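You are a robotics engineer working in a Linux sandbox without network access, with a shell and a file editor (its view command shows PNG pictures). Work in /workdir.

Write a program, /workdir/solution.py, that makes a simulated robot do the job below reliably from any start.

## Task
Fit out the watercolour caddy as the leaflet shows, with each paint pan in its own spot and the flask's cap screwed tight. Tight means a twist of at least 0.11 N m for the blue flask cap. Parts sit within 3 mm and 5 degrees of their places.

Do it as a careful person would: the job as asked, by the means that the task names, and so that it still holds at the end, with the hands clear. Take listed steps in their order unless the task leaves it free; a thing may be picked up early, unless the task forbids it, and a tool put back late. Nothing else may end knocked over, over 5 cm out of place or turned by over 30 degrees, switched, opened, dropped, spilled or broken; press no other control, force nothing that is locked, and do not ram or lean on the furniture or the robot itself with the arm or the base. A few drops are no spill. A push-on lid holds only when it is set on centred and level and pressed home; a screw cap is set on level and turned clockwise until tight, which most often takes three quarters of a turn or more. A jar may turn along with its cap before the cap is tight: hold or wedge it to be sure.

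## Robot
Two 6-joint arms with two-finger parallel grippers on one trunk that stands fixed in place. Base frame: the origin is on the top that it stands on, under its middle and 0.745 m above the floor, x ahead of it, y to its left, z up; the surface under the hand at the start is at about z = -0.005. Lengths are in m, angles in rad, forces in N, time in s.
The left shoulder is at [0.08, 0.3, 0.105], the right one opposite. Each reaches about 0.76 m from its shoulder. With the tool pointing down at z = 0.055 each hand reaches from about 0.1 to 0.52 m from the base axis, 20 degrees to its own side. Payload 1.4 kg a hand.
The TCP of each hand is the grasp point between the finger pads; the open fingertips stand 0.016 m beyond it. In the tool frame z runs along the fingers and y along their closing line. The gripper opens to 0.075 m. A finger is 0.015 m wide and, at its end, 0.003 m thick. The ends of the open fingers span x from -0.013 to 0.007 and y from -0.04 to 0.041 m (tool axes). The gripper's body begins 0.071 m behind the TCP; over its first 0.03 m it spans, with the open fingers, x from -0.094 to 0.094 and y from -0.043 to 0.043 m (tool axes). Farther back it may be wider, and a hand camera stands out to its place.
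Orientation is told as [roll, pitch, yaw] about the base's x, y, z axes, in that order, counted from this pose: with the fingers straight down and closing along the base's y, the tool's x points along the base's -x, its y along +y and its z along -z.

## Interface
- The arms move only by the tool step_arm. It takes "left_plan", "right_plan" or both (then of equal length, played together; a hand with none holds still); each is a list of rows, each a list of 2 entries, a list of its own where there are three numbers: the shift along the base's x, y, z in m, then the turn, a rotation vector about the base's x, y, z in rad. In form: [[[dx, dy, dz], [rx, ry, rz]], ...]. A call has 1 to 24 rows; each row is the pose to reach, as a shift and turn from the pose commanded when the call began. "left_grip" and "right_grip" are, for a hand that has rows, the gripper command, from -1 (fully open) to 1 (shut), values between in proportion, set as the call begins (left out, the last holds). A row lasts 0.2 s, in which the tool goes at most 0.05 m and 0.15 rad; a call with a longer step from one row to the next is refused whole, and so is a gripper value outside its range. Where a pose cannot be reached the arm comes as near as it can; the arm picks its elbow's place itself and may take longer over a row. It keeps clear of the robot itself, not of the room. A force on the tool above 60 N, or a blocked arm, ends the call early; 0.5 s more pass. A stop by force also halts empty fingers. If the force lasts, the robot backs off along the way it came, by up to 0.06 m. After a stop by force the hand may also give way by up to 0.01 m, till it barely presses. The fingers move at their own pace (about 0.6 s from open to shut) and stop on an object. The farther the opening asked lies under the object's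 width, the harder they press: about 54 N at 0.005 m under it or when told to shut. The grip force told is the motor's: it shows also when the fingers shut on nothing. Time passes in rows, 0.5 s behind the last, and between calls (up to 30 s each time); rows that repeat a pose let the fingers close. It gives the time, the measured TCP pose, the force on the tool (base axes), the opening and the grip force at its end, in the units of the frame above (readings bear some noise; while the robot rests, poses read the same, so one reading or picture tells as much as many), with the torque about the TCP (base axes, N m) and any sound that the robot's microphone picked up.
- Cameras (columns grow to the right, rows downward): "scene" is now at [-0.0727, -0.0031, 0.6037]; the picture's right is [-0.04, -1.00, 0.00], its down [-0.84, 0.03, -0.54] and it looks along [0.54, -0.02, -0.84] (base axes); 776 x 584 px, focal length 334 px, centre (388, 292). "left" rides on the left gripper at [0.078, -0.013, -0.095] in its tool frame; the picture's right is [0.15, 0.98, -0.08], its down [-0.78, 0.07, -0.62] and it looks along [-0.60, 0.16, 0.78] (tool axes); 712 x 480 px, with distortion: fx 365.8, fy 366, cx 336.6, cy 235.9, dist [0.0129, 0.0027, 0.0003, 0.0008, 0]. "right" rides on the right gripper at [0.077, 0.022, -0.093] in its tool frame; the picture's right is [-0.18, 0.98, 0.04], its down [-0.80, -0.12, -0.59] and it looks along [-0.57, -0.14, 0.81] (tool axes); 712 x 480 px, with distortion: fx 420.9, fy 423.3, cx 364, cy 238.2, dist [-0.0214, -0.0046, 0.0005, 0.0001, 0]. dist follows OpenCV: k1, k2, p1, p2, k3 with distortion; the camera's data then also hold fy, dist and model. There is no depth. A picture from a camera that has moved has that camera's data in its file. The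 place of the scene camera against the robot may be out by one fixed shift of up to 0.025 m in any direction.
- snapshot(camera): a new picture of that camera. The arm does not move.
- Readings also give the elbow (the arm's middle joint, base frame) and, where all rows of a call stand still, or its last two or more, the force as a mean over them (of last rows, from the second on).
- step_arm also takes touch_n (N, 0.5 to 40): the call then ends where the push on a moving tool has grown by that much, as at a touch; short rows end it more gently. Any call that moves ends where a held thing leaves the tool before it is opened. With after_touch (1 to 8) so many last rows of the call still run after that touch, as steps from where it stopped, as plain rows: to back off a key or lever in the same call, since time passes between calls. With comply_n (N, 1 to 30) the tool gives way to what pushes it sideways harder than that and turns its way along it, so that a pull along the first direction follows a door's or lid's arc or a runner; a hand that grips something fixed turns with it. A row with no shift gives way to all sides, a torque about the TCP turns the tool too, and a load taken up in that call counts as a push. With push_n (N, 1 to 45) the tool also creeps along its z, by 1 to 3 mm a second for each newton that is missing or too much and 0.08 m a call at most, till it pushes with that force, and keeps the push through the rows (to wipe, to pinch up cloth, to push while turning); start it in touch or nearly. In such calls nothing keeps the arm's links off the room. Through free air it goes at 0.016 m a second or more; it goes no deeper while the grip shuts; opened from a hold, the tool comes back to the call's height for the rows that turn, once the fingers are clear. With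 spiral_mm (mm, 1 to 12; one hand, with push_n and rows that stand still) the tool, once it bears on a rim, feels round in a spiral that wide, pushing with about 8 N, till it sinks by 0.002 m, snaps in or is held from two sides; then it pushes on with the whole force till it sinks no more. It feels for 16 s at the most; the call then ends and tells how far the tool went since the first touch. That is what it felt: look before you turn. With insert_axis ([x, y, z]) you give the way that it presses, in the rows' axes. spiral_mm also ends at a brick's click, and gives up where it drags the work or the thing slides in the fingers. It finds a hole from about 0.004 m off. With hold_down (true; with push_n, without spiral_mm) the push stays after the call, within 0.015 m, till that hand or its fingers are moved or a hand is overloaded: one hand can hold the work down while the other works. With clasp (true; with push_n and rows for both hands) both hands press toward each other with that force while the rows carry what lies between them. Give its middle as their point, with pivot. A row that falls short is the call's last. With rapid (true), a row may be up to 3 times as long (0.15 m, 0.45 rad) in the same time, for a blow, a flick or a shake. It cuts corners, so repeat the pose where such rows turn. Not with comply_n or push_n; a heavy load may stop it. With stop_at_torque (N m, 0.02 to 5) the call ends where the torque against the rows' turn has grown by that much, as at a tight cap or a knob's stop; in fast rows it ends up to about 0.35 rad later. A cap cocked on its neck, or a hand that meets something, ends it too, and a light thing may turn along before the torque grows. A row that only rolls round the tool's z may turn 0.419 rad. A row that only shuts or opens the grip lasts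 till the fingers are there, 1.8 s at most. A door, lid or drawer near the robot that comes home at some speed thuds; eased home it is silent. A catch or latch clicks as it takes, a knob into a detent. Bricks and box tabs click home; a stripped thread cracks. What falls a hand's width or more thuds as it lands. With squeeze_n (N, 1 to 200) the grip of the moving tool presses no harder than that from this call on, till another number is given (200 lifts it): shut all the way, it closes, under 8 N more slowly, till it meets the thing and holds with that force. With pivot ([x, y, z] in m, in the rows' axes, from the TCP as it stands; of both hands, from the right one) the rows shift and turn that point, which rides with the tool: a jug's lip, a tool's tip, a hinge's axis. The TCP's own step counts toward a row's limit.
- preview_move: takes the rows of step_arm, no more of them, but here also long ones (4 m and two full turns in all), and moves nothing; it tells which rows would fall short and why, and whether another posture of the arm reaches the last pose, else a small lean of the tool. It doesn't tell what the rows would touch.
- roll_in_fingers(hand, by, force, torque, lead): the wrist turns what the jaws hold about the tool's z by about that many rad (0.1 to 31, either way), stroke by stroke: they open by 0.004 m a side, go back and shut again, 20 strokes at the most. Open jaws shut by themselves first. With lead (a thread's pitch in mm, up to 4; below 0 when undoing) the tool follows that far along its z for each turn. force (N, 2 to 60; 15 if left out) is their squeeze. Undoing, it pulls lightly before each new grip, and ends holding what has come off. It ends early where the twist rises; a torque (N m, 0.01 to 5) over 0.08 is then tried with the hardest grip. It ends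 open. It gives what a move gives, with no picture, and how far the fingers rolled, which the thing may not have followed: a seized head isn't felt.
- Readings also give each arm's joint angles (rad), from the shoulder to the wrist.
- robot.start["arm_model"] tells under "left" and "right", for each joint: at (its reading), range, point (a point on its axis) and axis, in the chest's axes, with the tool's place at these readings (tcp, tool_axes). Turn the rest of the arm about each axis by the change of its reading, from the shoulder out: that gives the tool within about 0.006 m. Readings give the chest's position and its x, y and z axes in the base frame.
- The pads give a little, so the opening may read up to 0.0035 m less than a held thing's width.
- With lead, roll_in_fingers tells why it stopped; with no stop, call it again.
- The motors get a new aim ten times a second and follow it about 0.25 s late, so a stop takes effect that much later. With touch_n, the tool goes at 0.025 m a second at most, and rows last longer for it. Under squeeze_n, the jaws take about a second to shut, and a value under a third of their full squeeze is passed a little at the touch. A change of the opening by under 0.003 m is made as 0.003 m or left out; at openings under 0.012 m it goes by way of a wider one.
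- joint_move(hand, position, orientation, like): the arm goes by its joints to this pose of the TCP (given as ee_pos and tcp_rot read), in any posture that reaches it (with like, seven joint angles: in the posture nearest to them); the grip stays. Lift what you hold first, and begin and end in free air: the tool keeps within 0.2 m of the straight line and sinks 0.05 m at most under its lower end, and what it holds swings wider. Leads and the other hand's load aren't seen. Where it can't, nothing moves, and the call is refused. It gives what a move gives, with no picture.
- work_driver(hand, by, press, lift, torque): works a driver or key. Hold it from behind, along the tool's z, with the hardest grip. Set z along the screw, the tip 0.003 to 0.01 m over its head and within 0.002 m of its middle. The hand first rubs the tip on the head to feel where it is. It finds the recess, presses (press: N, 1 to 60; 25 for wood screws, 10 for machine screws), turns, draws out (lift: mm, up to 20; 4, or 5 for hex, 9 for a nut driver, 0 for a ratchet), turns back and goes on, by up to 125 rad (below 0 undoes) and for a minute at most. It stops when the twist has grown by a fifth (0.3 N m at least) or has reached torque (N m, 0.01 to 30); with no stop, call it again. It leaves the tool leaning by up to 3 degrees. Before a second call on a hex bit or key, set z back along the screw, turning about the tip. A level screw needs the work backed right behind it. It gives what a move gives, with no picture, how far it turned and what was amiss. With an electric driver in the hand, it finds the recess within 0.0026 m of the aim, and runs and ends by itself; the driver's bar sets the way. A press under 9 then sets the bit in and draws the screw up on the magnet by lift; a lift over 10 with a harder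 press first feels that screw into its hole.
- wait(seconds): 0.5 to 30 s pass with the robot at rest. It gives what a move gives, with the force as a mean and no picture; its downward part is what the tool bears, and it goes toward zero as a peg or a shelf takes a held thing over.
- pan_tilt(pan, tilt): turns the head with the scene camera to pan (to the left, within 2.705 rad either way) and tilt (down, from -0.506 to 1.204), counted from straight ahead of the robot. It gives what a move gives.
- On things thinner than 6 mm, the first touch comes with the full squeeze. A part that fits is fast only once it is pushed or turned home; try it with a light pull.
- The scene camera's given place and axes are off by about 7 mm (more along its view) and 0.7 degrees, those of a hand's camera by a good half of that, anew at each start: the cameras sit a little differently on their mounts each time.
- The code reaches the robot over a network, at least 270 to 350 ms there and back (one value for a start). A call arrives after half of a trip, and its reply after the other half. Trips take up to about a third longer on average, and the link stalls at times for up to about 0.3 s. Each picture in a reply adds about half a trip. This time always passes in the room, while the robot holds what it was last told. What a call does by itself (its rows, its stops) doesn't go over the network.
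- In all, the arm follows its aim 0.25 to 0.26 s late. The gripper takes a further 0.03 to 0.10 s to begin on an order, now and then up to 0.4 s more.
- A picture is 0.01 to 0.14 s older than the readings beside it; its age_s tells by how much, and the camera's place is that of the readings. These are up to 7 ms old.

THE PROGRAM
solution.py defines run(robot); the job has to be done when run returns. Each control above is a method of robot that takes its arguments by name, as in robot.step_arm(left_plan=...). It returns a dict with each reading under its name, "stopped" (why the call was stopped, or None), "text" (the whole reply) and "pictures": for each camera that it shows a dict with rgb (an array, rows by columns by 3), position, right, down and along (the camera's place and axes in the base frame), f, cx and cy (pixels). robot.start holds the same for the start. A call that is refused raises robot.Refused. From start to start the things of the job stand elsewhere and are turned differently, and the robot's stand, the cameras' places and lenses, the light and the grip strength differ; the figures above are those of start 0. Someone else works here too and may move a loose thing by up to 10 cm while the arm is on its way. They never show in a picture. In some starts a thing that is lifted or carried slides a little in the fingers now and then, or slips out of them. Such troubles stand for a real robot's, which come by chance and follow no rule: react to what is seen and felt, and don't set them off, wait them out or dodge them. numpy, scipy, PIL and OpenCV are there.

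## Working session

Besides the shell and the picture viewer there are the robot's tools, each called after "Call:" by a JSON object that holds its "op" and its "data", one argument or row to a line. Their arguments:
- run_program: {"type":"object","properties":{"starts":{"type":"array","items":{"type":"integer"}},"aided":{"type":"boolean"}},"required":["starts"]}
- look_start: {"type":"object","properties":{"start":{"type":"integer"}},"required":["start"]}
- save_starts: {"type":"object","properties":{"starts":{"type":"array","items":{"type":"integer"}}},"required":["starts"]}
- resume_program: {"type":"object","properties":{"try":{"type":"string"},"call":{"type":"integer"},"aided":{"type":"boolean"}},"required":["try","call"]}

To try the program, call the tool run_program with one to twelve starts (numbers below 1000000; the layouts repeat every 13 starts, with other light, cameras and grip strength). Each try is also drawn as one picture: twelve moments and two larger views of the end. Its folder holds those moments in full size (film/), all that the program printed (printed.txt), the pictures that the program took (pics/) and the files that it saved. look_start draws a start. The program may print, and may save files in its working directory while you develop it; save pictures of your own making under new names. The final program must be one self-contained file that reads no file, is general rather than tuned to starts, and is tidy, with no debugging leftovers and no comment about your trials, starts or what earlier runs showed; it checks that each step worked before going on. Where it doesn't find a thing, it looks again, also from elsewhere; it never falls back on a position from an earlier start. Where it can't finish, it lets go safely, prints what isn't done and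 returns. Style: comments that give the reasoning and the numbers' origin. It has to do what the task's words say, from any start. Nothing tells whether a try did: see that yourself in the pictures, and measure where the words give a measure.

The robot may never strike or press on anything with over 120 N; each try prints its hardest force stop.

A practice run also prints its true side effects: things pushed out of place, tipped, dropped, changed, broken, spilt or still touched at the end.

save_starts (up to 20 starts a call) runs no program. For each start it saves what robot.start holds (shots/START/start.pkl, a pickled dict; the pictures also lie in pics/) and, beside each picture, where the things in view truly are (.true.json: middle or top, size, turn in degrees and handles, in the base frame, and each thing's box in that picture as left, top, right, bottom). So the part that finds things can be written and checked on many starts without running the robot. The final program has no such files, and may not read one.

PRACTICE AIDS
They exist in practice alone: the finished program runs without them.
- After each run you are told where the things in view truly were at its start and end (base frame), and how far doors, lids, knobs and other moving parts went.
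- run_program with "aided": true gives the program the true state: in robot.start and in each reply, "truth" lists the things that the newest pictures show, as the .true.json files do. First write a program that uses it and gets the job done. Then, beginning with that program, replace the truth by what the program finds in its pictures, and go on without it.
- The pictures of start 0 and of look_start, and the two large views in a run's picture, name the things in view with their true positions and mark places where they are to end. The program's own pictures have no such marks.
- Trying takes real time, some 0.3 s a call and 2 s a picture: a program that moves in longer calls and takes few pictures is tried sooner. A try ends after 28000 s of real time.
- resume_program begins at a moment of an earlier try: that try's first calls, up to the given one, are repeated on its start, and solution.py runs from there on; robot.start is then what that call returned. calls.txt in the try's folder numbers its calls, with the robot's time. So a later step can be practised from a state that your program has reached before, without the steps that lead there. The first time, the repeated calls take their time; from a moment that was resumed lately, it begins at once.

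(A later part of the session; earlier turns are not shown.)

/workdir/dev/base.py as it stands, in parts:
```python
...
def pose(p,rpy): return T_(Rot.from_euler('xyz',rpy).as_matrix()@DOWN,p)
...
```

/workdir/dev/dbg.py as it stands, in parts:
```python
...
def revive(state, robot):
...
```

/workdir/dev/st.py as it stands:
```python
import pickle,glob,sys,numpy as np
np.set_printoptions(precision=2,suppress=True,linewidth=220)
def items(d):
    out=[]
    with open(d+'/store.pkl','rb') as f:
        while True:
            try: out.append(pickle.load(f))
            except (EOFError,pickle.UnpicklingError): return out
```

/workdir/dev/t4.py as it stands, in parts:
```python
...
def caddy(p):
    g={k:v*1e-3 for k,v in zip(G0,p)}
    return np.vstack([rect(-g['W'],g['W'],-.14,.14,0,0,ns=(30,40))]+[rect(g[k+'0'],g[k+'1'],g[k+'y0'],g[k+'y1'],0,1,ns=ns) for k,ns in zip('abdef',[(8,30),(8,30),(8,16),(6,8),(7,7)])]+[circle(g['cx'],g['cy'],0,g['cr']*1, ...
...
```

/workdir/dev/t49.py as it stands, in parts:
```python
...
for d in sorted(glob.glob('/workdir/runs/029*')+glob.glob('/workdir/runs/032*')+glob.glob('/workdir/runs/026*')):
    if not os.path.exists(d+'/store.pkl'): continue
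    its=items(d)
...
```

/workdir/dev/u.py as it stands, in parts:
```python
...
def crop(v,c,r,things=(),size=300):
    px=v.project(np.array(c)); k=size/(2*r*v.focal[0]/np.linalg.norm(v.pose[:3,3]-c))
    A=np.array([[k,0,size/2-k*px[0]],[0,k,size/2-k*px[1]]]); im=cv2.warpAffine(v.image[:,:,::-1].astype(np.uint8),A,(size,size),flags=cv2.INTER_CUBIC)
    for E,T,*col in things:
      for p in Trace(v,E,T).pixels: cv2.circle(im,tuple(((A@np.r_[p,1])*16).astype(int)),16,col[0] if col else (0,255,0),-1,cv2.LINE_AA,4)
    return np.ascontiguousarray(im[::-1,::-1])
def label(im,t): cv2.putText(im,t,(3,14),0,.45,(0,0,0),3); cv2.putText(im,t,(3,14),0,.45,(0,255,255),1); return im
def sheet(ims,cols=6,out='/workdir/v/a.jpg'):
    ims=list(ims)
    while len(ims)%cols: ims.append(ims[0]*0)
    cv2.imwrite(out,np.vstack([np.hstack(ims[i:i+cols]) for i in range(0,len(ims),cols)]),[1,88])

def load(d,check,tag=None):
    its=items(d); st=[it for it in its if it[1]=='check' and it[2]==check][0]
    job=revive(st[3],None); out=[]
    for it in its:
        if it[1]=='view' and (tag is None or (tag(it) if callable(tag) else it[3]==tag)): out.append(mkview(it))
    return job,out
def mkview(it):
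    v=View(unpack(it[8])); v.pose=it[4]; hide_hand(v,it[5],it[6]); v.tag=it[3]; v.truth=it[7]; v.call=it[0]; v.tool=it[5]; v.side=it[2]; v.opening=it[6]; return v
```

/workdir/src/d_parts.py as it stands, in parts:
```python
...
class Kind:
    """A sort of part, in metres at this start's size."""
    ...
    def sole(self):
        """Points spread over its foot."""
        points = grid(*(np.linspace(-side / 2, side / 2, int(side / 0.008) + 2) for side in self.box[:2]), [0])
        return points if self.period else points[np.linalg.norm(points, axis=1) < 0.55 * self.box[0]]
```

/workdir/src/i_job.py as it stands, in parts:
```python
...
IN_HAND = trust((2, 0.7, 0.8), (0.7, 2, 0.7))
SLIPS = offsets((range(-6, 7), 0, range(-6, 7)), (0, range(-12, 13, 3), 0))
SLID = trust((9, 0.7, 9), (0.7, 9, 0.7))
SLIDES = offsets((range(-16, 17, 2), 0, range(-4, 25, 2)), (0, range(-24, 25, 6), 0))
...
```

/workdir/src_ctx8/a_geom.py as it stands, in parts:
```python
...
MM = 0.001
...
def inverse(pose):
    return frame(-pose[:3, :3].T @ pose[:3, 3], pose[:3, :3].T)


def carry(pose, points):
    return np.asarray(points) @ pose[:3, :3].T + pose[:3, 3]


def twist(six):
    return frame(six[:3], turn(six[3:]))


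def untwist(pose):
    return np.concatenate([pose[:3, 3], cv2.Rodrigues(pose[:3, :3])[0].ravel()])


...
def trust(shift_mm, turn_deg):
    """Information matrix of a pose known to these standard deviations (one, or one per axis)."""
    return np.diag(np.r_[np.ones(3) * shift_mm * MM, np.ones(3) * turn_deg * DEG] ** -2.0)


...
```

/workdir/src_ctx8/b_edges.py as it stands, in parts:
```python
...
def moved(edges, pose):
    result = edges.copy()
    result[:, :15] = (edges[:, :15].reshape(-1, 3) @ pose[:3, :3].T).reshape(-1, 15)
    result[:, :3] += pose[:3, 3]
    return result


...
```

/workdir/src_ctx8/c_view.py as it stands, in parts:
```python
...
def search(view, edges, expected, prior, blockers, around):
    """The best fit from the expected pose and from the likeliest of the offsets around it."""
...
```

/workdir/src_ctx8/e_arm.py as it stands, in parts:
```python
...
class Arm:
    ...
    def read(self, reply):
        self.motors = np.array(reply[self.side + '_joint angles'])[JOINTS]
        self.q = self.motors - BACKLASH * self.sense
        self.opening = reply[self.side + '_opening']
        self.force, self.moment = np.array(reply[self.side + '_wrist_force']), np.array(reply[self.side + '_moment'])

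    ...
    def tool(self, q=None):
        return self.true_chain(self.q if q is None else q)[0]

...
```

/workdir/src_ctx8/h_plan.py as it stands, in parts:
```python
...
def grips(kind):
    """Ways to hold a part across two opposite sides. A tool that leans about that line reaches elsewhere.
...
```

```bash
cd /workdir && cat src/h_plan.py src/a_geom.py; ls dev; grep -l "SLID" dev/*.py
```

```text
# ---------------------------------------------------------------- choosing how to take and set a part

# `tool` is the tool's pose in the part's frame, `width` what lies between the fingers.
Grip = namedtuple('Grip', 'tool width cost label')
# An arm holding a part at `pose`; `gap` is how far each open finger stands off the part there.
Stance = namedtuple('Stance', 'cost arm grip pose gap')
HOVER = 28 * MM  # the hand comes and goes straight over this height at least
TAKING_GAPS, LEAVING_GAPS = np.array([6, 4.5, 3, 2]) * MM, np.array([4, 2.5]) * MM


def by_cost(options):
    return sorted(filter(None, options), key=lambda option: option[0])


def grips(kind):
    """Ways to hold a part across two opposite sides. A tool that leans about that line reaches elsewhere.

    Round the brush's handle it may also lean sideways.
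    """
    axis = frame(Z * kind.box[2] / 2)
    for quarter in range(round(kind.period / (90 * DEG)) or 1):
        width = kind.box[1 - quarter % 2]
        leans = product((0, 0.25, -0.25, 0.5, -0.5), (0, 0.15, -0.15) if kind.name == 'brush' else [0])
        for lean, side in leans if width < FULL_OPENING - 12 * MM else ():
            # The fingertips are 7 mm wide to either side; the lower corner keeps its height.
            tips = pointing(Z * (kind.tips + 7 * MM * abs(np.sin(lean))), quarter * 90 * DEG, lean)
            tool = nudged(axis, rotation=Y * side) @ inverse(axis) @ tips @ frame(-TIP * Z)
            yield Grip(tool, width, 10 * (lean ** 2 + side ** 2), (quarter, lean, side))


def stance(arm, kind, poses, grip, solids, gaps):
    """The cheapest stance at any of the poses, or None.

    Each of these costs 1: a gap of 2.5 mm, room of 4 mm round the hand, a leeway of 0.06 rad, and an
    elbow within 0.7 rad of straight, where the arm misses its aim by 5 mm.
    """
    options = []
    for pose in poses if np.linalg.norm(poses[0][:3, 3] - arm.base()) < 0.6 else ():
        tool = pose @ grip.tool
        q = arm.solve(tool)
        above = None if q is None else arm.solve(nudged(tool, HOVER * Z), q)
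        for gap in gaps if above is not None else ():
            # What the part stands in or on is always close under the fingertips; 5 mm higher it is not.
            points = carry(tool, hand_points(grip.width + 2 * gap))
            points[:, 2] = points[:, 2].clip(points[:, 2].min() + 5 * MM)
            room, leeway = clearance(points, solids), min(arm.leeway(q), arm.leeway(above))
            if room > 0.8 * MM:
                cost = grip.cost + (2.5 * MM / gap) ** 2 + (4 * MM / room) ** 2 + 0.06 / leeway + (0.7 / q[2]) ** 3
                options.append(Stance(cost, arm, grip, pose, gap))
    return min(options, key=lambda option: option.cost, default=None)


class Planner:
    """Plans the way of one part on the present map."""

    def __init__(self, workplace, arms, thing):
        self.map, self.arms, self.thing, self.kind = workplace, arms, thing, thing.kind

    def stance(self, arm, pose, grip, gaps, like=None):
        """The best stance for the part at this pose; with `like`, turned much as in that one."""
        grip = grip._replace(cost=grip.cost + self.map.failures.count((arm.side, grip.label)))
        poses = [twin for twin in self.kind.twins(pose) if like is None or abs(yaw_of(inverse(like) @ twin)) < 20 * DEG]
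        return poses and stance(arm, self.kind, poses, grip, self.map.solids_near(pose, 0.12, self.thing), gaps)

    def free_places(self):
        """Poses with 20 mm of free board all round, first those that both arms reach best.

        They lie among the places where things first stood, for only there is surely board.
        """
        spots = [spot for spot in grid(np.arange(0.1, 0.5, 0.02), np.arange(-0.5, 0.5, 0.02), [0])
                 if cv2.pointPolygonTest(self.map.area, tuple(spot[:2]), True) > 0.02]
        solids = self.map.caddy_solids() + self.map.part_solids(self.thing) + self.map.bumps
        for spot in sorted(spots, key=lambda spot: max(np.linalg.norm(spot - arm.base()) for arm in self.arms)):
            for yaw in np.arange(0, self.kind.period or 1e-3, 15 * DEG) if clearance(spot[None], solids) > 0.02 else ():
                sole = carry(upright(spot, yaw), self.kind.sole())
                if clearance(sole, solids) > 0.02 and all(cv2.pointPolygonTest(self.map.area, tuple(point[:2]), False) > 0
                                                          for point in sole[[0, -1]]):
                    yield upright(spot, yaw)

    def stopover(self, arm, grip, onward=None):
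        """A stance to put the part down on the board, where the stance `onward` can take over."""
        options = []
        for pose in self.free_places():
            put = self.stance(arm, pose, grip, LEAVING_GAPS)
            take = put and (self.stance(onward.arm, pose, onward.grip, TAKING_GAPS) if onward else put)
            if take:
                options.append((put.cost + take.cost, put))
            if len(options) == 12:
                break
        return by_cost(options)[0][1] if options else None

    def route(self, seat, may_stop_over):
        """Stances to take the part and to set it, and whether the second is the seat or a stopover.

        The stance at the seat counts double, for the fine work is done there.
        """
        takes, sets, direct = [], [], []
        for arm in self.arms:
            for grip in grips(self.kind):
                takes.append(self.stance(arm, self.thing.pose, grip, TAKING_GAPS))
                sets.append(self.stance(arm, seat, grip, LEAVING_GAPS))
                if takes[-1] and sets[-1]:
                    direct.append((takes[-1].cost + 2 * sets[-1].cost, takes[-1], sets[-1], True))
        # A stopover allows another arm and another grip at the seat, for the price of handling twice.
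        relayed = [(take.cost + 2 * put.cost + 2.5, take, put, False)
                   for take in by_cost(takes)[:2] for put in by_cost(sets)[:2]]
        for _, take, put, final in by_cost(direct + relayed * may_stop_over):
            put = put if final else self.stopover(take.arm, take.grip, put)
            if put:
                return take, put, final
        raise Trouble(f'no arm can take the {self.thing.name} to its seat')

    def stroke(self):
        """The longest clockwise row of stances, 0.1 rad apart, in which one arm can turn the part where it is."""
        solids, strokes = self.map.solids_near(self.thing.pose, 0.15, self.thing), []
        for arm in self.arms:
            position = self.thing.pose[:3, 3]
            for grip in grips(self.kind):
                row = []
                for roll in np.arange(1.9, -1.95, -0.1):
                    here = stance(arm, self.kind, [upright(position, arm.bearing(position) + roll)], grip, solids, [8 * MM])
                    row = row + [here] if here and here.cost < grip.cost + 2 else []
                    # More than half a turn at a time gains little, and an upright hand is worth some length.
                    strokes.append((np.mean([each.cost for each in row] or 9) - 0.1 * min(len(row), 30), row[-30:]))
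        stroke = by_cost(strokes)[0][1]
        if len(stroke) < 4:
            raise Trouble(f'no arm can turn the {self.thing.name}')
        return stroke
"""Fit out the watercolour caddy as its leaflet shows.

Everything is located by fitting edge models to pictures. First each arm looks at the caddy from
ten sides, which tells its joints' errors and the size of things. Then the hand cameras search the
board. Each part is taken after a close look, measured in the fingers together with its seat, led
in by touch and checked by eye; what only the other arm can set goes by way of a free place on the
board. After any mishap the hand is emptied, the part is searched for and the step is tried again.
"""
from collections import namedtuple
from contextlib import suppress
from copy import copy
from functools import lru_cache
from itertools import count, cycle, product

import cv2
import numpy as np
from scipy.optimize import least_squares, linear_sum_assignment

MM = 0.001
DEG = np.pi / 180
X, Y, Z = np.eye(3)


class Trouble(Exception):
    """A step did not go as planned; the message says how."""


# ---------------------------------------------------------------- poses (4 x 4 matrices)

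def turn(vector):
    return cv2.Rodrigues(np.asarray(vector, float))[0]


def frame(position=(0, 0, 0), rotation=None):
    pose = np.eye(4)
    pose[:3, 3] = position
    if rotation is not None:
        pose[:3, :3] = rotation
    return pose


def upright(position, yaw=0.0):
    return frame(position, turn(Z * yaw))


def inverse(pose):
    return frame(-pose[:3, :3].T @ pose[:3, 3], pose[:3, :3].T)


def carry(pose, points):
    return np.asarray(points) @ pose[:3, :3].T + pose[:3, 3]


def twist(six):
    return frame(six[:3], turn(six[3:]))


def untwist(pose):
    return np.concatenate([pose[:3, 3], cv2.Rodrigues(pose[:3, :3])[0].ravel()])


def difference(a, b):
    """Shift and turn, in the outer frame's axes, that take pose a to pose b."""
    return untwist(frame(b[:3, 3] - a[:3, 3], b[:3, :3] @ a[:3, :3].T))


def nudged(pose, shift=(0, 0, 0), rotation=(0, 0, 0)):
    """The pose shifted, and turned about its own origin, in the outer frame's axes."""
    return frame(pose[:3, 3] + shift, turn(rotation) @ pose[:3, :3])


def blend(a, b, part):
    step = difference(a, b) * part
    return nudged(a, step[:3], step[3:])


def yaw_of(pose):
    return np.arctan2(pose[1, 0] - pose[0, 1], pose[0, 0] + pose[1, 1])


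def wrapped(angle, period=2 * np.pi):
    return (angle + period / 2) % period - period / 2


def from_axes(position, axes):
    """Pose from rounded axes, made orthogonal again."""
    u, _, vt = np.linalg.svd(np.array(axes, float).T)
    return frame(position, u @ vt)


def trust(shift_mm, turn_deg):
    """Information matrix of a pose known to these standard deviations (one, or one per axis)."""
    return np.diag(np.r_[np.ones(3) * shift_mm * MM, np.ones(3) * turn_deg * DEG] ** -2.0)


def grid(*axes):
    return np.stack(np.meshgrid(*axes, indexing='ij'), -1).reshape(-1, len(axes))


class Solid:
    """A box or cylinder that stands on its pose's origin."""

    def __init__(self, pose, size, round_=False):
        self.pose, self.size, self.radius = pose, size, size[0] / 2 * round_

    def top(self):
        return self.pose[2, 3] + self.size[2]

    def distance(self, points):
        """How far the points are from it, below zero inside. What lies under it counts as inside."""
        local = (points - self.pose[:3, 3]) @ self.pose[:3, :3]
        beyond = np.abs(local[:, :2]) - self.size[:2] / 2 + self.radius
        beside = np.linalg.norm(beyond.clip(0), axis=1) + beyond.max(1).clip(None, 0) - self.radius
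        return np.maximum(beside, local[:, 2] - self.size[2])

    def hides(self, eye, points):
        origin = (eye - self.pose[:3, 3]) @ self.pose[:3, :3]
        rays = (points - eye) @ self.pose[:3, :3] + 1e-12
        a, b = (self.size * (-0.5, -0.5, 0) - origin) / rays, (self.size * (0.5, 0.5, 1) - origin) / rays
        enter, leave = np.minimum(a, b).max(1), np.maximum(a, b).min(1)
        return (enter < leave) & (enter < 0.995) & (leave > 0)


def clearance(points, solids):
    return min((solid.distance(points).min() for solid in solids), default=np.inf)
P.pkl
base.py
build.py
cad.pkl
cmap.py
col.pkl
colours.pkl
d_parts_G.py
dbg.py
e1.py
e2.py
ed.py
fake.py
fin.py
fing.pkl
last.py
map_39.pkl
map_40.pkl
map_41.pkl
map_42.pkl
map_43.pkl
map_44.pkl
map_45.pkl
map_47.pkl
map_48.pkl
map_49.pkl
mont.py
obs.pkl
pic.py
pic2.py
seated.py
seg.sh
st.py
stg.sh
sumr.py
t1.py
t10.py
t11.py
t12.py
t13.py
t14.py
t15.py
t16.py
t17.py
t18.py
t19.py
t2.py
t20.py
t21.py
t22.py
t23.py
t24.py
t25.py
t26.py
t27.py
t28.py
t29.py
t3.py
t30.py
t31.py
t32.py
t33.py
t34.py
t35.py
t36.py
t37.py
t38.py
t39.py
t4.py
t40.py
t41.py
t42.py
t43.py
t44.py
t45.py
t46.py
t47.py
t48.py
t49.py
t5.py
t6.py
t7.py
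t8.py
t9.py
things.pkl
truth.pkl
u.py
viewposes.pkl
vis0.py
x1.py
x2.py
x3.py
x4.py
x5.py
x6.py
dev/t43.py
```

```bash
cd /workdir/dev && cat t43.py | head -40; cat > t50.py <<'EOF'
from u import *
d='/workdir/runs/041_start88'
job,vs=load(d,'flask',lambda it: it[0] in (614,622,632,641,643,650))
kind=job.map.kinds['cap']; grip=next(grips(kind))
ims=[]
for v in vs:
    if v.call in (614,632): continue
    held=twist(np.array([-0.2,0,2.5 if v.call>630 else .9,0,0.9,0])*1e-3)@inverse(grip.tool)
    edges=moved(kind.edges,held); tool=v.tool
    a=search(v,edges,tool,IN_HAND+kind.steady,(),SLIPS); b=search(v,edges,tool,SLID,(),SLIDES)
    for f in (a,b):
        print(v.call,round(f.quality,3),f.count,(untwist(inverse(tool)@f.pose)*1e3).round(1))
        ims.append(label(crop(v,carry(tool@held,Z*0.008),0.03,[(edges,f.pose)],400),'%d %.2f'%(v.call,f.quality)))
sheet(ims,4)
EOF
python3 t50.py | head -20
```

```text
from u import *
import u,re; u.note=lambda *a:None
# in-hand fits on stored views, from the nominal grip
R=[];crops=[]
for d in sys.argv[1:]:
    d='/workdir/runs/'+d; its=items(d); job=revive([it for it in its if it[1]=='check' and it[2]=='survey'][0][3],None); L=open(d+'/notes.txt').read().split('\n')
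    V={it[0]:it for it in its if it[1]=='view'}; held=None
    for l in L:
        if '] ROUTE' in l: lab=eval(l[l.rindex('('):]); name=re.search(r'ROUTE (.*?) (left|right)',l)[1]; kind=job.map.kinds[name.split()[-1]]; g=[g for g in grips(kind) if g.label==(lab+(0,))[:3]][0]
        if '] stray' in l: held=twist(np.array(re.search(r'\[([^\]]*)\] gap',l)[1].split(),float)*MM)@inverse(g.tool)
        if '] held' in l and held is not None:
            v=mkview(V[int(l[1:l.index(']')])]); E=moved(kind.edges,held)
            a=search(v,E,v.tool,GRIPPED[0]+kind.steady,(),GRIPPED[1]); b=search(v,E,v.tool,SLID[0],(),SLID[1]); R.append(b.quality-a.quality)
            if b.quality>a.quality+.08:
                print(d[-2:],v.call,name,'%.2f %.2f'%(a.quality,b.quality),*[(untwist(inverse(v.tool)@f.pose)*1e3).round(1)[::2] for f in (a,b)])
                crops.append(label(crop(v,carry(b.pose@held,Z*kind.box[2]/2),min(.05,kind.box.max()*.9),[(E,a.pose,(0,0,255)),(E,b.pose)]),f'{d[-2:]} {v.call}'))
            held=None
print(len(R),np.percentile(R,[0,5,50,95,99,100])); sheet(crops[:18],6)
622 0.969 31 [-1.4 -0.2  0.3  0.7  4.7  0. ]
622 0.969 31 [-1.5 -0.2  0.6  1.3  5.3  0. ]
641 0.564 33 [ 0.   0.8 -0.3 -2.  15.1 -0. ]
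641 0.952 32 [  4.    0.1  -5.9  -3.2 -20.8  -0. ]
643 0.594 33 [ 0.   0.7 -0.3 -2.1 12.1  0. ]
643 0.957 32 [  3.9   0.1  -5.9  -3.  -22.1  -0. ]
650 0.615 33 [ 0.1  0.7 -0.4 -1.4 14.3 -0.1]
650 0.91 32 [  4.    0.1  -5.9  -0.7 -22.4  -0. ]
```

View /workdir/v/a.jpg

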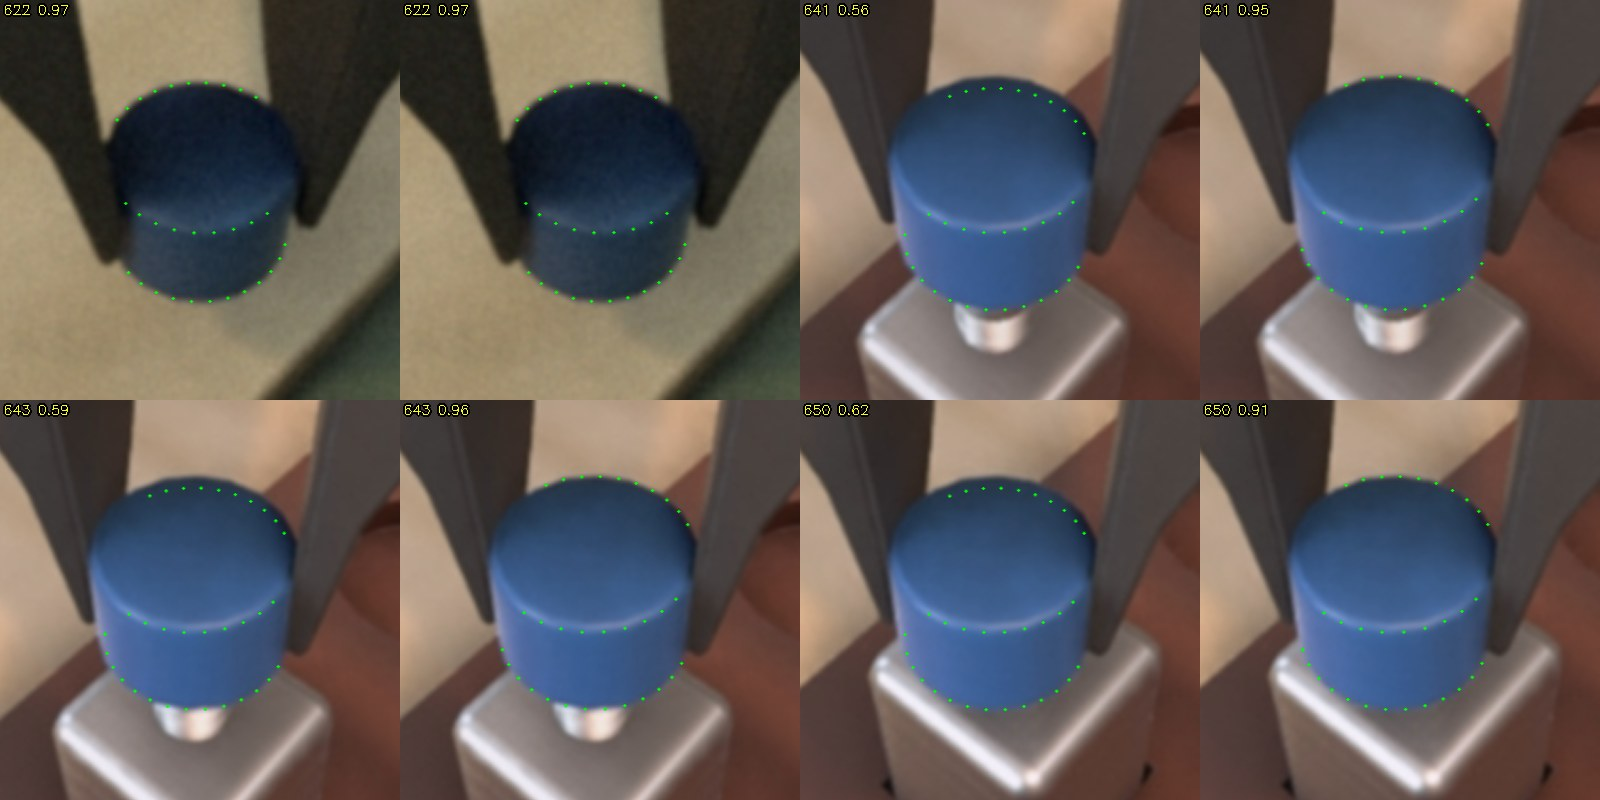

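```bash
cd /workdir/dev && ls -la ../runs/*/store.pkl | awk '$5>8e6{print $9, int($5/1e6)}' | sed 's#../runs/##; s#/store.pkl##' | tr '\n' ' '; cat > t51.py <<'EOF'
from u import *
import u,re; u.note=lambda *a:None
R=[];crops=[]
for d in sys.argv[1:]:
    d='/workdir/runs/'+d; its=items(d); c=[it for it in its if it[1]=='check' and it[2]=='survey']
    if not c: continue
    job=revive(c[0][3],None); L=open(d+'/notes.txt').read().split('\n')
    V={it[0]:it for it in its if it[1]=='view'}; held=None
    for l in L:
        if '] ROUTE' in l: lab=eval(l[l.rindex('('):]); name=re.search(r'ROUTE (.*?) (left|right)',l)[1]; kind=job.map.kinds[name.split()[-1]]; g=[g for g in grips(kind) if g.label==(lab+(0,))[:3]][0]
        if '] stray' in l: held=twist(np.array(re.search(r'\[([^\]]*)\] gap',l)[1].split(),float)*MM)@inverse(g.tool)
        if '] held' in l and held is not None:
            v=mkview(V[int(l[1:l.index(']')])]); E=moved(kind.edges,held)
            a=search(v,E,v.tool,IN_HAND+kind.steady,(),SLIPS); b=search(v,E,v.tool,SLID,(),SLIDES)
            R.append((kind.name,a.quality,b.quality,*untwist(inverse(a.pose)@b.pose)[::2]*1e3))
            if b.quality>a.quality+.08:
                print(d[-11:],v.call,name,'%.2f %.2f'%(a.quality,b.quality),*[(untwist(inverse(v.tool)@f.pose)*1e3).round(1)[::2] for f in (a,b)])
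                crops.append(label(crop(v,carry(b.pose@held,Z*kind.box[2]/2),min(.05,kind.box.max()*.9),[(E,a.pose,(0,0,255)),(E,b.pose)]),f'{d[-2:]} {v.call}'))
            held=None
for k in Kind.TABLE:
    A=np.array([r[1:] for r in R if r[0]==k])
    if len(A): print(k,len(A),'q',np.percentile(A[:,0],[0,10,50]),'gain',np.percentile(A[:,1]-A[:,0],[10,50,90]),'dxz mean',A[:,2:].mean(0).round(1),'sd',A[:,2:].std(0).round(1))
sheet(crops[:24],6)
EOF
time python3 t51.py $(ls -la ../runs/0[23]*/store.pkl | awk '$5>8e6{print $9}' | sed 's#../runs/##; s#/store.pkl##' | tail -28) | head -60
```

```text
010_start52 12 010_start55 9 015_start52 27 021_start52 8 022_start65 44 022_start66 35 022_start67 41 022_start68 17 022_start69 14 022_start70 23 023_start69 30 024_start69 35 025_start71 34 026_start72 11 026_start73 35 026_start75 33 026_start76 30 026_start77 33 028_start72 36 029_start74 36 029_start78 28 029_start79 71 029_start80 52 029_start81 35 029_start82 38 029_start83 37 030_start84 68 031_start97 35 032_start110 47 041_start88 82 022_start65 170 yellow pan 0.83 0.93 [ -0.7  -1.7 -13.5] [ 0.5 -3.9  4.3]
022_start65 212 red pan 0.52 0.96 [-0.6 -1.8  3.8] [ 1.7 -5.3 21. ]
022_start65 264 pink pan 0.76 0.87 [-3.5 -2.  69.4] [-2.5 -3.6 76.9]
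022_start65 404 purple pan 0.88 0.97 [ -0.1  -0.9 -22.8] [  0.7  -2.  -24.9]
022_start65 443 teal pan 0.88 0.99 [ 0.8 -1.4 -7.1] [ 1.7 -2.6 -8.2]
022_start65 480 green pan 0.70 1.00 [-0.9 -2.3 -7.2] [ 0.3 -4.2 -5.3]
022_start65 503 beige pan 0.70 0.90 [-0.2 -1.8 -6.4] [  1.1  -3.6 -10.8]
022_start65 547 grey pan 0.60 0.93 [ -0.4  -1.8 -32.1] [  1.7  -4.5 -23.1]
022_start66 288 pink pan 0.84 0.98 [ 0.1 -2.2 -3.3] [ 1.3 -4.  -7. ]
022_start66 310 purple pan 0.80 0.93 [  0.9   0.3 -48.9] [  1.8  -0.8 -69.4]
022_start66 425 beige pan 0.77 0.99 [ -2.6  -2.3 -17. ] [ -1.6  -3.6 -14.5]
022_start66 475 grey pan 0.77 0.97 [ 0.6 -1.8 11.4] [ 1.5 -3.2  9.7]
022_start66 519 flask 0.69 0.79 [-0.8  1.8 10.9] [-1.9  3.1 24. ]
022_start66 654 eraser 0.72 0.86 [ -1.8  -0.5 -43.4] [  0.6  -3.7 -66.4]
022_start66 771 brush 0.69 0.88 [ 3.2 -0.   3.3] [ 4.4 -2.7 40.6]
022_start67 192 yellow pan 0.62 0.89 [  0.1  -0.9 -12. ] [ 3.  -5.3 18.7]
022_start67 360 teal pan 0.74 0.84 [-1.7 -0.9  2. ] [-0.3 -2.9 19.1]
022_start67 374 teal pan 0.85 0.97 [ 0.4 -0.5 41. ] [ 3.9 -5.3  9.4]
022_start67 494 green pan 0.55 0.99 [  0.2  -1.3 -35.4] [ 3.5 -5.9  0.6]
022_start67 526 beige pan 0.54 0.90 [  1.9  -0.7 -21.5] [ 5.5 -5.9 16.5]
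022_start67 853 brush 0.60 0.94 [ 2.6 -0.1  1.7] [ 0.9 -3.6 59.4]
022_start68 180 yellow pan 0.77 0.88 [ 2.1 -2.   1.7] [ 3.  -3.7 11.7]
022_start68 195 yellow pan 0.83 0.99 [-1.  -1.2  6.2] [  2.3  -6.1 -12.8]
022_start68 289 pink pan 0.45 0.99 [ -3.5  -1.4 -20.8] [  0.6  -7.4 -14.5]
022_start68 346 blue pan 0.90 0.99 [ 0.7 -0.1 32.8] [ 3.1 -3.7  6.9]
022_start69 243 pink pan 0.80 0.99 [ 0.6 -2.2 -0.1] [ 1.5 -3.5  2.4]
022_start69 325 blue pan 0.73 0.91 [-2.3 -1.7 -2. ] [-1.  -3.7  2.3]
022_start70 174 yellow pan 0.74 0.89 [ 0.8 -1.3  5.7] [ 1.8 -2.9 17.4]
025_start71 208 orange pan 0.86 0.99 [ -0.1  -0.9 -38.2] [  4.3  -6.6 -74.8]
025_start71 256 pink pan 0.44 0.57 [ 6.   1.8 82.5] [ 15.1  22.8 151.9]
025_start71 373 teal pan 0.81 0.93 [ 0.  -0.4 17.7] [ 0.4 -1.  25.3]
025_start71 394 green pan 0.71 0.98 [ 0.1 -0.7 27.2] [ 3.3 -5.4 10.2]
025_start71 415 beige pan 0.79 0.98 [ 1.2 -2.1 -0.9] [ 2.4 -3.8 -0.6]
025_start71 456 grey pan 0.90 0.99 [-0.4 -1.2 29.8] [ 0.7 -2.9 39.9]
025_start71 659 eraser 0.66 0.89 [ 0.   0.6 -2.4] [ -2.8   5.4 -50.3]
025_start71 803 brush 0.60 0.94 [-1.5  0.  -1.4] [ 3.5 -6.5 79.7]
026_start72 219 yellow pan 0.49 0.99 [  0.3  -1.4 -33.3] [ 3.3 -5.6 -9.9]
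026_start73 464 beige pan 0.55 0.99 [ -0.1  -1.8 -16.2] [  2.4  -5.3 -10.8]
026_start73 793 brush 0.69 0.87 [ 1.8 -0.1  1.3] [ 6.4 -4.2 14.4]
026_start75 281 purple pan 0.80 0.90 [-0.2 -0.  -1.6] [-2.   2.4 24.5]
026_start75 347 teal pan 0.56 0.76 [ 0.8 -2.  18.4] [ 2.8 -4.9 13. ]
026_start75 798 brush 0.64 0.92 [ 1.9 -0.1  2. ] [ 2.7 -2.9 48.2]
026_start76 206 orange pan 0.80 0.92 [ -0.3  -0.6 -12.3] [  0.1  -1.2 -14.2]
026_start76 330 blue pan 0.81 0.98 [-1.5  1.2 19.9] [-2.2  2.2 21. ]
026_start76 368 teal pan 0.78 0.93 [ 3.7 -2.5  5.2] [  2.6  -3.9 109.1]
026_start76 392 green pan 0.80 0.90 [ 0.4 -1.1 -5.2] [ 0.8 -1.7 -6.2]
026_start76 430 beige pan 0.75 0.99 [-0.9 -1.3  0.3] [  1.1  -4.3 -14.1]
026_start76 502 black pan 0.82 0.92 [-1.2  0.8 14.7] [-1.8  1.6 14.5]
026_start76 755 brush 0.62 0.90 [ 1.9 -0.1  2.1] [ 3.4 -3.6 59.5]
026_start77 236 orange pan 0.68 0.99 [ 0.7 -1.7 -8.4] [ 2.9 -4.9 -9.5]
026_start77 299 pink pan 0.79 0.99 [  0.5  -1.9 -14. ] [  1.9  -3.8 -15.3]
026_start77 347 blue pan 0.91 0.99 [ 1.6 -0.5 -7.6] [ 2.3 -1.5 -9.9]
026_start77 429 beige pan 0.64 0.99 [-1.9 -1.2 -3.1] [ 1.5 -5.9 -8.6]
026_start77 515 black pan 0.72 0.95 [  0.7  -1.1 -46.9] [  4.2  -6.2 -15.2]
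026_start77 692 eraser 0.80 0.97 [-2.5  1.3 41. ] [-3.2  2.6 34.2]
026_start77 783 brush 0.62 0.95 [ 3.5 -0.1  2.4] [  2.3   5.  -84.9]
028_start72 234 yellow pan 0.70 0.99 [  0.9  -1.9 -18.5] [  2.9  -4.7 -14.8]
028_start72 368 blue pan 0.90 0.99 [ 2.  -0.4 36.2] [ 5.6 -5.4  5.3]
028_start72 467 beige pan 0.51 0.99 [ -1.1  -1.7 -29.6] [  1.4  -5.1 -17.5]
028_start72 808 brush 0.68 0.93 [ 1.2 -0.2  1.3] [ 0.5 -2.4 61.3]Exception ignored on flushing sys.stdout:
BrokenPipeError: [Errno 32] Broken pipe

real	0m47.213s
user	0m33.924s
sys	0m2.481s
```

```bash
cd /workdir/dev && sed -i 's/if b.quality>a.quality+.08:/if kind.name=="cap":/' t51.py && time python3 t51.py $(ls -la ../runs/0[1234]*/store.pkl | awk '$5>8e6{print $9}' | sed 's#../runs/##; s#/store.pkl##' | tail -28) | head -70; cd ..; grep -h "STAGE cap.* look" runs/0[234]*/notes.txt | cut -c1-170 | head -50
```

```text
[638] STAGE cap left (0, 0) (0, 0) look [ 0.2  0.1 17.7] ('TRUE', array([ 0.9,  0.8, 18. ]), 1) [0.8 0.1 0.2]
[555] STAGE cap left (0, 0) (0, 0) look [-0.3  0.1 18.7] ('TRUE', array([-0.2,  1.2, 18.4]), 2) [ 0.  -0.4  0.1]
[602] STAGE cap right (0, 0) (0, 0) look [ 1.4 -0.7 16.6] ('TRUE', array([ 1.6, -0.6, 16.5]), 1) [-0.9 -1.5  0.2]
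[570] STAGE cap right (0, -0.25) (0, 0) look [ 2.4 -2.2 19.7] ('TRUE', array([ 2.9, -1.8, 20.2]), 1) [2.3 1.7 0.5]
[581] STAGE cap right (0, -0.25) (0, 0) look [ 2.2 -2.5 17.8] ('TRUE', array([ 2.9, -1.8, 18.2]), 1) [1.4 1.6 0.3]
[554] STAGE cap right (0, 0) (0, 0) look [ 0.6 -0.6 18.3] ('TRUE', array([ 0.6, -0.4, 18.1]), 1) [-0.2 -0.8 -0.3]
[568] STAGE cap right (0, 0.25) (0, 0) look [ 0.3  0.5 18. ] None [0.2 0.8 0. ]
[575] STAGE cap right (0, 0.25) (0, 0) look [-1.2 -0.6 18.7] None [-0.9 -1.1 -1.2]
[583] STAGE cap right (0, 0.25) (0, 0) look [ 1.2 -1.  15.4] None [-0.3  0.  -0.9]
[613] STAGE cap right (0, 0) (0, 0) look [ 0.6 -1.6 17.6] None [-0.5  1.5  0.7]
[579] STAGE cap right (0, -0.25) (0, 0) look [ 0.3 -2.1 15.8] None [-0.1  0.2 -0.2]
[589] STAGE cap right (0, -0.25) (0, 0) look [ 0.2 -1.7 14.6] None [2.1 1.2 1.7]
[598] STAGE cap right (0, -0.25) (0, 0) look [-0.6  0.8 16.7] None [ 0.3 -0.7 -0.7]
[1175] STAGE cap right (0, 0) (0, 0) look [ 1.1 -0.5 19.1] ('TRUE', array([ 1.9, -0.7, 18.7]), 1) [ 0.2 -0.5 -0.2]
[1180] STAGE cap right (0, 0) (0, 0) look [ 0.6  0.2 16.8] ('TRUE', array([ 1.6,  0.2, 16.7]), 1) [-0.3 -0.6 -0.7]
[803] STAGE cap right (0, -0.25) (0, 0) look [ 0.6 -1.6 11.9] ('TRUE', array([-0.3, -0.4, 13. ]), 1) [1.7 1.5 0.7]
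[813] STAGE cap right (0, -0.25) (0, 0) look [-0.3 -0.8 16.1] ('TRUE', array([-1.4,  0.5, 17. ]), 2) [-0.5 -1.4 -1.6]
[820] STAGE cap right (0, -0.25) (0, 0) look [-0.  -0.1 15.7] ('TRUE', array([-1.4,  0.5, 16. ]), 1) [ 0.5 -0.1 -0.5]
[556] STAGE cap right (0, -0.25) (0, 0) look [-0.1 -1.5 12.9] ('TRUE', array([ 0.4, -1.3, 11.8]), 0) [0.8 0.1 1.8]
[604] STAGE cap left (0, 0) (0, 0) look [ 1.  -0.2 19.9] ('TRUE', array([ 3.6,  2.1, 22.7]), 1) [-0.4  1.  -0.6]
[611] STAGE cap left (0, 0) (0, 0) look [ 0.5 -0.1 19.6] ('TRUE', array([ 1.5,  1.2, 20.7]), 0) [-0.4 -0.5 -0.3]
[617] STAGE cap left (0, 0) (0, 0) look [ 0.7 -0.4 18.9] ('TRUE', array([ 1.5,  0.2, 19.7]), 1) [0.4 0.7 0. ]
[554] STAGE cap right (0, 0.25) (0, 0) look [ 0.6 -0.4 18.5] None [0.8 1.4 0.8]
[561] STAGE cap right (0, 0.25) (0, 0) look [ 1.1  0.6 18.6] None [-0.2 -0.3 -0.8]
[566] STAGE cap right (0, 0.25) (0, 0) look [ 0.3 -1.  19.5] None [ 1.4 -0.2 -0.9]
[571] STAGE cap right (0, 0.25) (0, 0) look [ 0.1 -0.7 18.9] None [-0.5  0.1 -0.1]
[605] STAGE cap left (0, 0) (0, 0) look [ 0.4 -1.3 20.3] None [-0.2  0.5 -0.4]
[600] STAGE cap left (0, 0) (0, 0) look [-2.2 -2.  18.2] ('TRUE', array([-3.8, -2.3, 18.6]), 3) [-0.2 -0.3 -1. ]
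[678] STAGE cap left (0, 0, 0) (0, 0) look [ 1.4  0.3 18.9] ('TRUE', array([ 1.1,  1.8, 19.5]), 2) [-1.1 -0.2 -0.8]
[643] STAGE cap left (0, 0, 0) (0, 0) look [-2.8 -0.7 18.5] ('TRUE', array([ 1.8,  2.7, 24.9]), 1) [-1.1  0.3  0.5]Traceback (most recent call last):
  File "/workdir/dev/t51.py", line 10, in <module>
    if '] ROUTE' in l: lab=eval(l[l.rindex('('):]); name=re.search(r'ROUTE (.*?) (left|right)',l)[1]; kind=job.map.kinds[name.split()[-1]]; g=[g for g in grips(kind) if g.label==(lab+(0,))[:3]][0]
                                  ~~~~~~~~^^^^^
ValueError: substring not found

real	0m0.778s
user	0m0.503s
sys	0m0.084s
```

```bash
cd /workdir/dev && time python3 t51.py $(ls -la ../runs/0[234]*/store.pkl | awk '$5>8e6{print $9}' | sed 's#../runs/##; s#/store.pkl##' | tail -27) 2>&1 | head -70
```

```text
022_start66 543 cap 0.91 0.91 [-1.2  0.  -2.5] [-1.3  0.2 -3.3]
022_start67 667 cap 0.96 0.96 [-0.4 -0.9 24.1] [ 0.1 -1.7 28.7]
025_start71 538 cap 0.93 0.93 [-1.8 -0.5  7. ] [-1.7 -0.6 11.8]
025_start71 553 cap 0.84 0.90 [-1.2 -0.8 16.3] [-1.  -1.4 35.5]
026_start73 598 cap 0.92 0.89 [-0.6  0.7 10.7] [-1.   1.1 10.6]
026_start75 566 cap 0.88 0.88 [ 0.7  0.6 10.4] [ 0.5  0.8 11. ]
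026_start76 552 cap 0.91 0.91 [-0.2  0.1  4.5] [-0.2  0.2  4.8]
026_start77 566 cap 0.89 0.96 [ 0.2 -0.  31.3] [ 0.3 -0.2 37.9]
028_start72 611 cap 0.89 0.90 [-1.2 -0.1 -7.6] [ -1.1  -0.  -12.4]
029_start74 575 cap 0.84 0.86 [ -0.7  -0.5 -10.2] [-2.6  0.3 61.6]
029_start79 1171 cap 0.94 0.94 [-0.9 -0.7  1.8] [-0.6 -1.2  3.2]
029_start80 799 cap 0.94 0.97 [ 0.4 -0.5 13.3] [ 0.6 -0.9 15.7]
029_start81 552 cap 0.90 0.96 [ 1.4  1.1 22.2] [ 0.7  2.1 31.4]
029_start82 586 cap 0.97 0.97 [ 1.3  0.2 19.7] [ 1.2  0.3 21.8]
029_start82 600 cap 0.62 0.97 [-0.6 -0.9  1.4] [  2.   -4.9 -19.9]
029_start83 551 cap 0.81 0.87 [-0.1 -0.6 24.2] [ 0.5 -1.6 31. ]
029_start83 603 cap 0.88 0.87 [-1.4 -1.5 20.7] [-0.8 -2.3 24.8]
030_start84 583 cap 0.82 0.92 [ 0.7  1.5 59.8] [-0.3  2.9 65.7]
030_start84 598 cap 0.63 0.82 [ 1.3 -1.2 34.3] [  1.8  -3.4 122. ]
32_start110 676 cap 0.91 0.91 [-0.4 -1.5 23.2] [  1.2  -2.7 -18.9]
041_start88 622 cap 0.97 0.97 [-1.1  0.3  0.6] [-1.2  0.6  0.6]
041_start88 641 cap 0.56 0.95 [ 0.  -0.3 15.1] [  4.   -5.9 -20.8]
rack 68 q [0.7  0.78 0.86] gain [-0.01  0.    0.01] dxz mean [-0.   0.  -0.2] sd [0.1 0.2 2.4]
pan 315 q [0.44 0.7  0.9 ] gain [-0.02  0.02  0.2 ] dxz mean [ 0.8 -0.7 -1.2] sd [ 2.   3.3 28.9]
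flask 23 q [0.46 0.52 0.62] gain [-0.03  0.01  0.06] dxz mean [-0.4  0.3 -3.7] sd [ 1.5  1.8 28.8]
cap 22 q [0.56 0.65 0.89] gain [-0.    0.01  0.18] dxz mean [ 0.3 -0.6  5.6] sd [ 1.2  1.5 27.3]
eraser 21 q [0.62 0.7  0.8 ] gain [-0.    0.05  0.14] dxz mean [-0.7  0.4 13.8] sd [ 1.9  2.3 51.1]
dish 32 q [0.65 0.73 0.88] gain [-0.    0.    0.01] dxz mean [ 0.  -0.1  0.6] sd [0.1 0.2 1.4]
cup 18 q [0.31 0.61 0.72] gain [-0.03 -0.    0.03] dxz mean [-0.4  0.7 -0.2] sd [ 1.3  2.6 18.1]
brush 18 q [0.6  0.61 0.69] gain [0.09 0.21 0.33] dxz mean [ 1.2 -1.5 13. ] sd [ 1.8  2.8 61.9]
real	0m40.347s
user	0m33.421s
sys	0m2.617s
```

```bash
cd /workdir/dev && cat > t52.py <<'EOF'
from u import *
import u,re; u.note=lambda *a:None
# in-hand fits with various priors against the truth, at the first look above the seat
R=[]
PR={'s1.5':trust((3,.7,1.5),(.7,2,.7)),'s3':trust((4,.7,3),(.7,2,.7)),'s9':trust((9,.7,9),(.7,2,.7))}
for d in sys.argv[1:]:
    d='/workdir/runs/'+d; its=items(d); c=[it for it in its if it[1]=='check' and it[2]=='survey']
    if not c: continue
    job=revive(c[0][3],None); L=open(d+'/notes.txt').read().split('\n')
    V={it[0]:it for it in its if it[1]=='view'}; held=None
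    for l in L:
        if '] ROUTE' in l: lab=eval(l[l.rindex('('):]); name=re.search(r'ROUTE (.*?) (left|right)',l)[1]; kind=job.map.kinds[name.split()[-1]]; g=[g for g in grips(kind) if g.label==(lab+(0,))[:3]][0]
        if '] stray' in l: held=held0=twist(np.array(re.search(r'\[([^\]]*)\] gap',l)[1].split(),float)*MM)@inverse(g.tool)
        if '] held' in l and held is not None: held=twist(np.array(l[l.rindex('[')+1:-1].split(),float)*MM)@held
        if '] STAGE' in l and ' look ' in l and 'TRUE' in l and held is not None:
            est=np.array(re.search(r'look \[([^\]]*)\]',l)[1].split(),float); tr=np.array(eval(re.search(r'array\((.*?)\)',l)[1]))
            if np.abs(est-tr).max()<12:
                v=mkview(V[int(l[1:l.index(']')])]); out=[est-tr]; q=[]
                def err(h):
                    P,P0=v.tool@h,v.tool@held; c=Z*kind.box[2]/2
                    e=(carry(P,c)-carry(P0,c))@job.map.caddy[:3,:3]; e[2]=carry(P,kind.sole())[:,2].min()-carry(P0,kind.sole())[:,2].min(); return e+est-tr
                for pr,ar in [(IN_HAND+kind.steady,SLIPS)]+[(p+kind.steady,SLIPS) for p in PR.values()]+[(SLID,SLIDES)]:
                    f=search(v,moved(kind.edges,held0),v.tool,pr,(),ar); out.append(err(inverse(v.tool)@f.pose@held0)); q.append(f.quality)
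                R.append((kind.name,d[-11:],v.call,v.side,np.array(out),q))
            held=None
pickle.dump(R,open('t52.pkl','wb'))
for k in Kind.TABLE:
    A=np.array([r[4] for r in R if r[0]==k])
    if len(A): print(k,len(A),'z mean',A[:,:,2].mean(0).round(1),'z sd',A[:,:,2].std(0).round(2),'z max',np.abs(A[:,:,2]).max(0).round(1),'xy rms',np.sqrt((A[:,:,:2]**2).sum(2).mean(0)).round(2))
EOF
time python3 t52.py $(ls -la ../runs/0[234]*/store.pkl | awk '$5>8e6{print $9}' | sed 's#../runs/##; s#/store.pkl##' | tail -27) 2>&1 | head -70
```

```text
rack 35 z mean [0.2 0.2 0.2 0.2 0.2 0.2] z sd [0.63 0.63 0.63 0.63 0.63 0.63] z max [1.8 1.8 1.8 1.8 1.8 1.8] xy rms [1.47 1.47 1.47 1.47 1.47 1.47]
pan 196 z mean [-0.9 -0.9 -0.9 -0.9 -0.9 -0.9] z sd [1.3  1.3  1.29 1.29 1.29 1.3 ] z max [10.2 10.2 10.2 10.2 10.2 10.2] xy rms [1.72 1.72 1.72 1.72 1.72 1.72]
flask 17 z mean [-0.7 -0.7 -0.7 -0.7 -0.7 -0.7] z sd [1.05 1.05 1.05 1.05 1.05 1.05] z max [2.8 2.8 2.8 2.8 2.8 2.8] xy rms [2.22 2.22 2.22 2.22 2.22 2.22]
cap 11 z mean [-0.9 -0.9 -0.9 -0.9 -0.9 -0.9] z sd [1.99 1.99 1.99 1.99 1.99 1.99] z max [6.4 6.4 6.4 6.4 6.4 6.4] xy rms [2.23 2.23 2.23 2.23 2.23 2.23]
eraser 9 z mean [-0.1 -0.1 -0.1 -0.1 -0.1 -0.1] z sd [2.37 2.37 2.37 2.37 2.37 2.37] z max [4.1 4.1 4.1 4.1 4.1 4.1] xy rms [1.49 1.49 1.49 1.49 1.49 1.49]
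dish 12 z mean [-0.2 -0.2 -0.2 -0.2 -0.2 -0.2] z sd [0.52 0.52 0.52 0.52 0.52 0.52] z max [1.2 1.2 1.2 1.2 1.2 1.2] xy rms [1.18 1.18 1.18 1.18 1.18 1.18]
cup 5 z mean [0.7 0.7 0.7 0.7 0.7 0.7] z sd [0.3 0.3 0.3 0.3 0.3 0.3] z max [0.9 0.9 0.9 0.9 0.9 0.9] xy rms [0.88 0.88 0.88 0.88 0.88 0.88]
brush 4 z mean [-6.2 -6.2 -6.2 -6.2 -6.2 -6.2] z sd [1.59 1.59 1.59 1.59 1.59 1.59] z max [8.4 8.4 8.4 8.4 8.4 8.4] xy rms [2.49 2.49 2.49 2.49 2.49 2.49]
real	0m51.447s
user	0m42.846s
sys	0m2.917s
```

```bash
cd /workdir/dev && sed -i 's/return e+est-tr/return e*1e3+est-tr/' t52.py && time python3 t52.py $(ls -la ../runs/0[234]*/store.pkl | awk '$5>8e6{print $9}' | sed 's#../runs/##; s#/store.pkl##' | tail -27) 2>&1 | head -70
```

```text
rack 35 z mean [0.2 0.3 0.3 0.3 0.3 0.3] z sd [0.63 0.68 0.67 0.67 0.67 0.67] z max [1.8 1.8 1.8 1.8 1.8 1.8] xy rms [1.47 1.46 1.46 1.46 1.46 1.46]
pan 196 z mean [-0.9 -1.5 -1.  -0.7 -0.7 -0.8] z sd [1.3  1.34 1.12 1.22 1.36 1.78] z max [10.2  6.1  3.6  3.2  6.6 15.5] xy rms [1.72 2.18 1.7  1.56 1.71 1.67]
flask 17 z mean [-0.7 -0.5 -0.5 -0.7 -0.7 -1.5] z sd [1.05 0.9  0.96 0.87 0.95 3.74] z max [ 2.8  2.3  2.7  3.   3.  15.8] xy rms [2.22 2.01 2.12 1.99 2.11 2.4 ]
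cap 11 z mean [-0.9 -1.1 -0.3 -0.1 -0.1 -0.1] z sd [1.99 2.17 0.89 0.69 0.64 0.66] z max [6.4 6.4 2.3 1.5 1.3 1.3] xy rms [2.23 2.42 1.46 1.28 1.22 1.22]
eraser 9 z mean [-0.1 -0.3 -0.7 -0.8 -0.5 -0.6] z sd [2.37 2.64 1.34 1.51 1.99 2.08] z max [4.1 4.7 3.3 3.3 3.3 3.4] xy rms [1.49 1.54 1.47 1.67 1.78 1.8 ]
dish 12 z mean [-0.2 -0.2 -0.2 -0.2 -0.2 -0.2] z sd [0.52 0.69 0.68 0.68 0.68 0.68] z max [1.2 1.3 1.5 1.5 1.5 1.5] xy rms [1.18 1.19 1.18 1.18 1.18 1.17]
cup 5 z mean [ 0.7  0.3  0.4  0.4  0.7 -0.1] z sd [0.3  0.55 0.51 0.51 0.31 1.26] z max [0.9 0.8 0.8 0.9 1.  2.4] xy rms [0.88 1.19 1.14 1.12 0.92 1.76]
brush 4 z mean [-6.2 -6.3 -6.3 -6.3 -6.3 -0. ] z sd [1.59 1.5  1.48 1.48 1.47 1.78] z max [8.4 8.2 8.2 8.2 8.2 3. ] xy rms [2.49 2.45 2.63 2.42 2.58 3.74]
real	0m50.171s
user	0m42.637s
sys	0m2.719s
```

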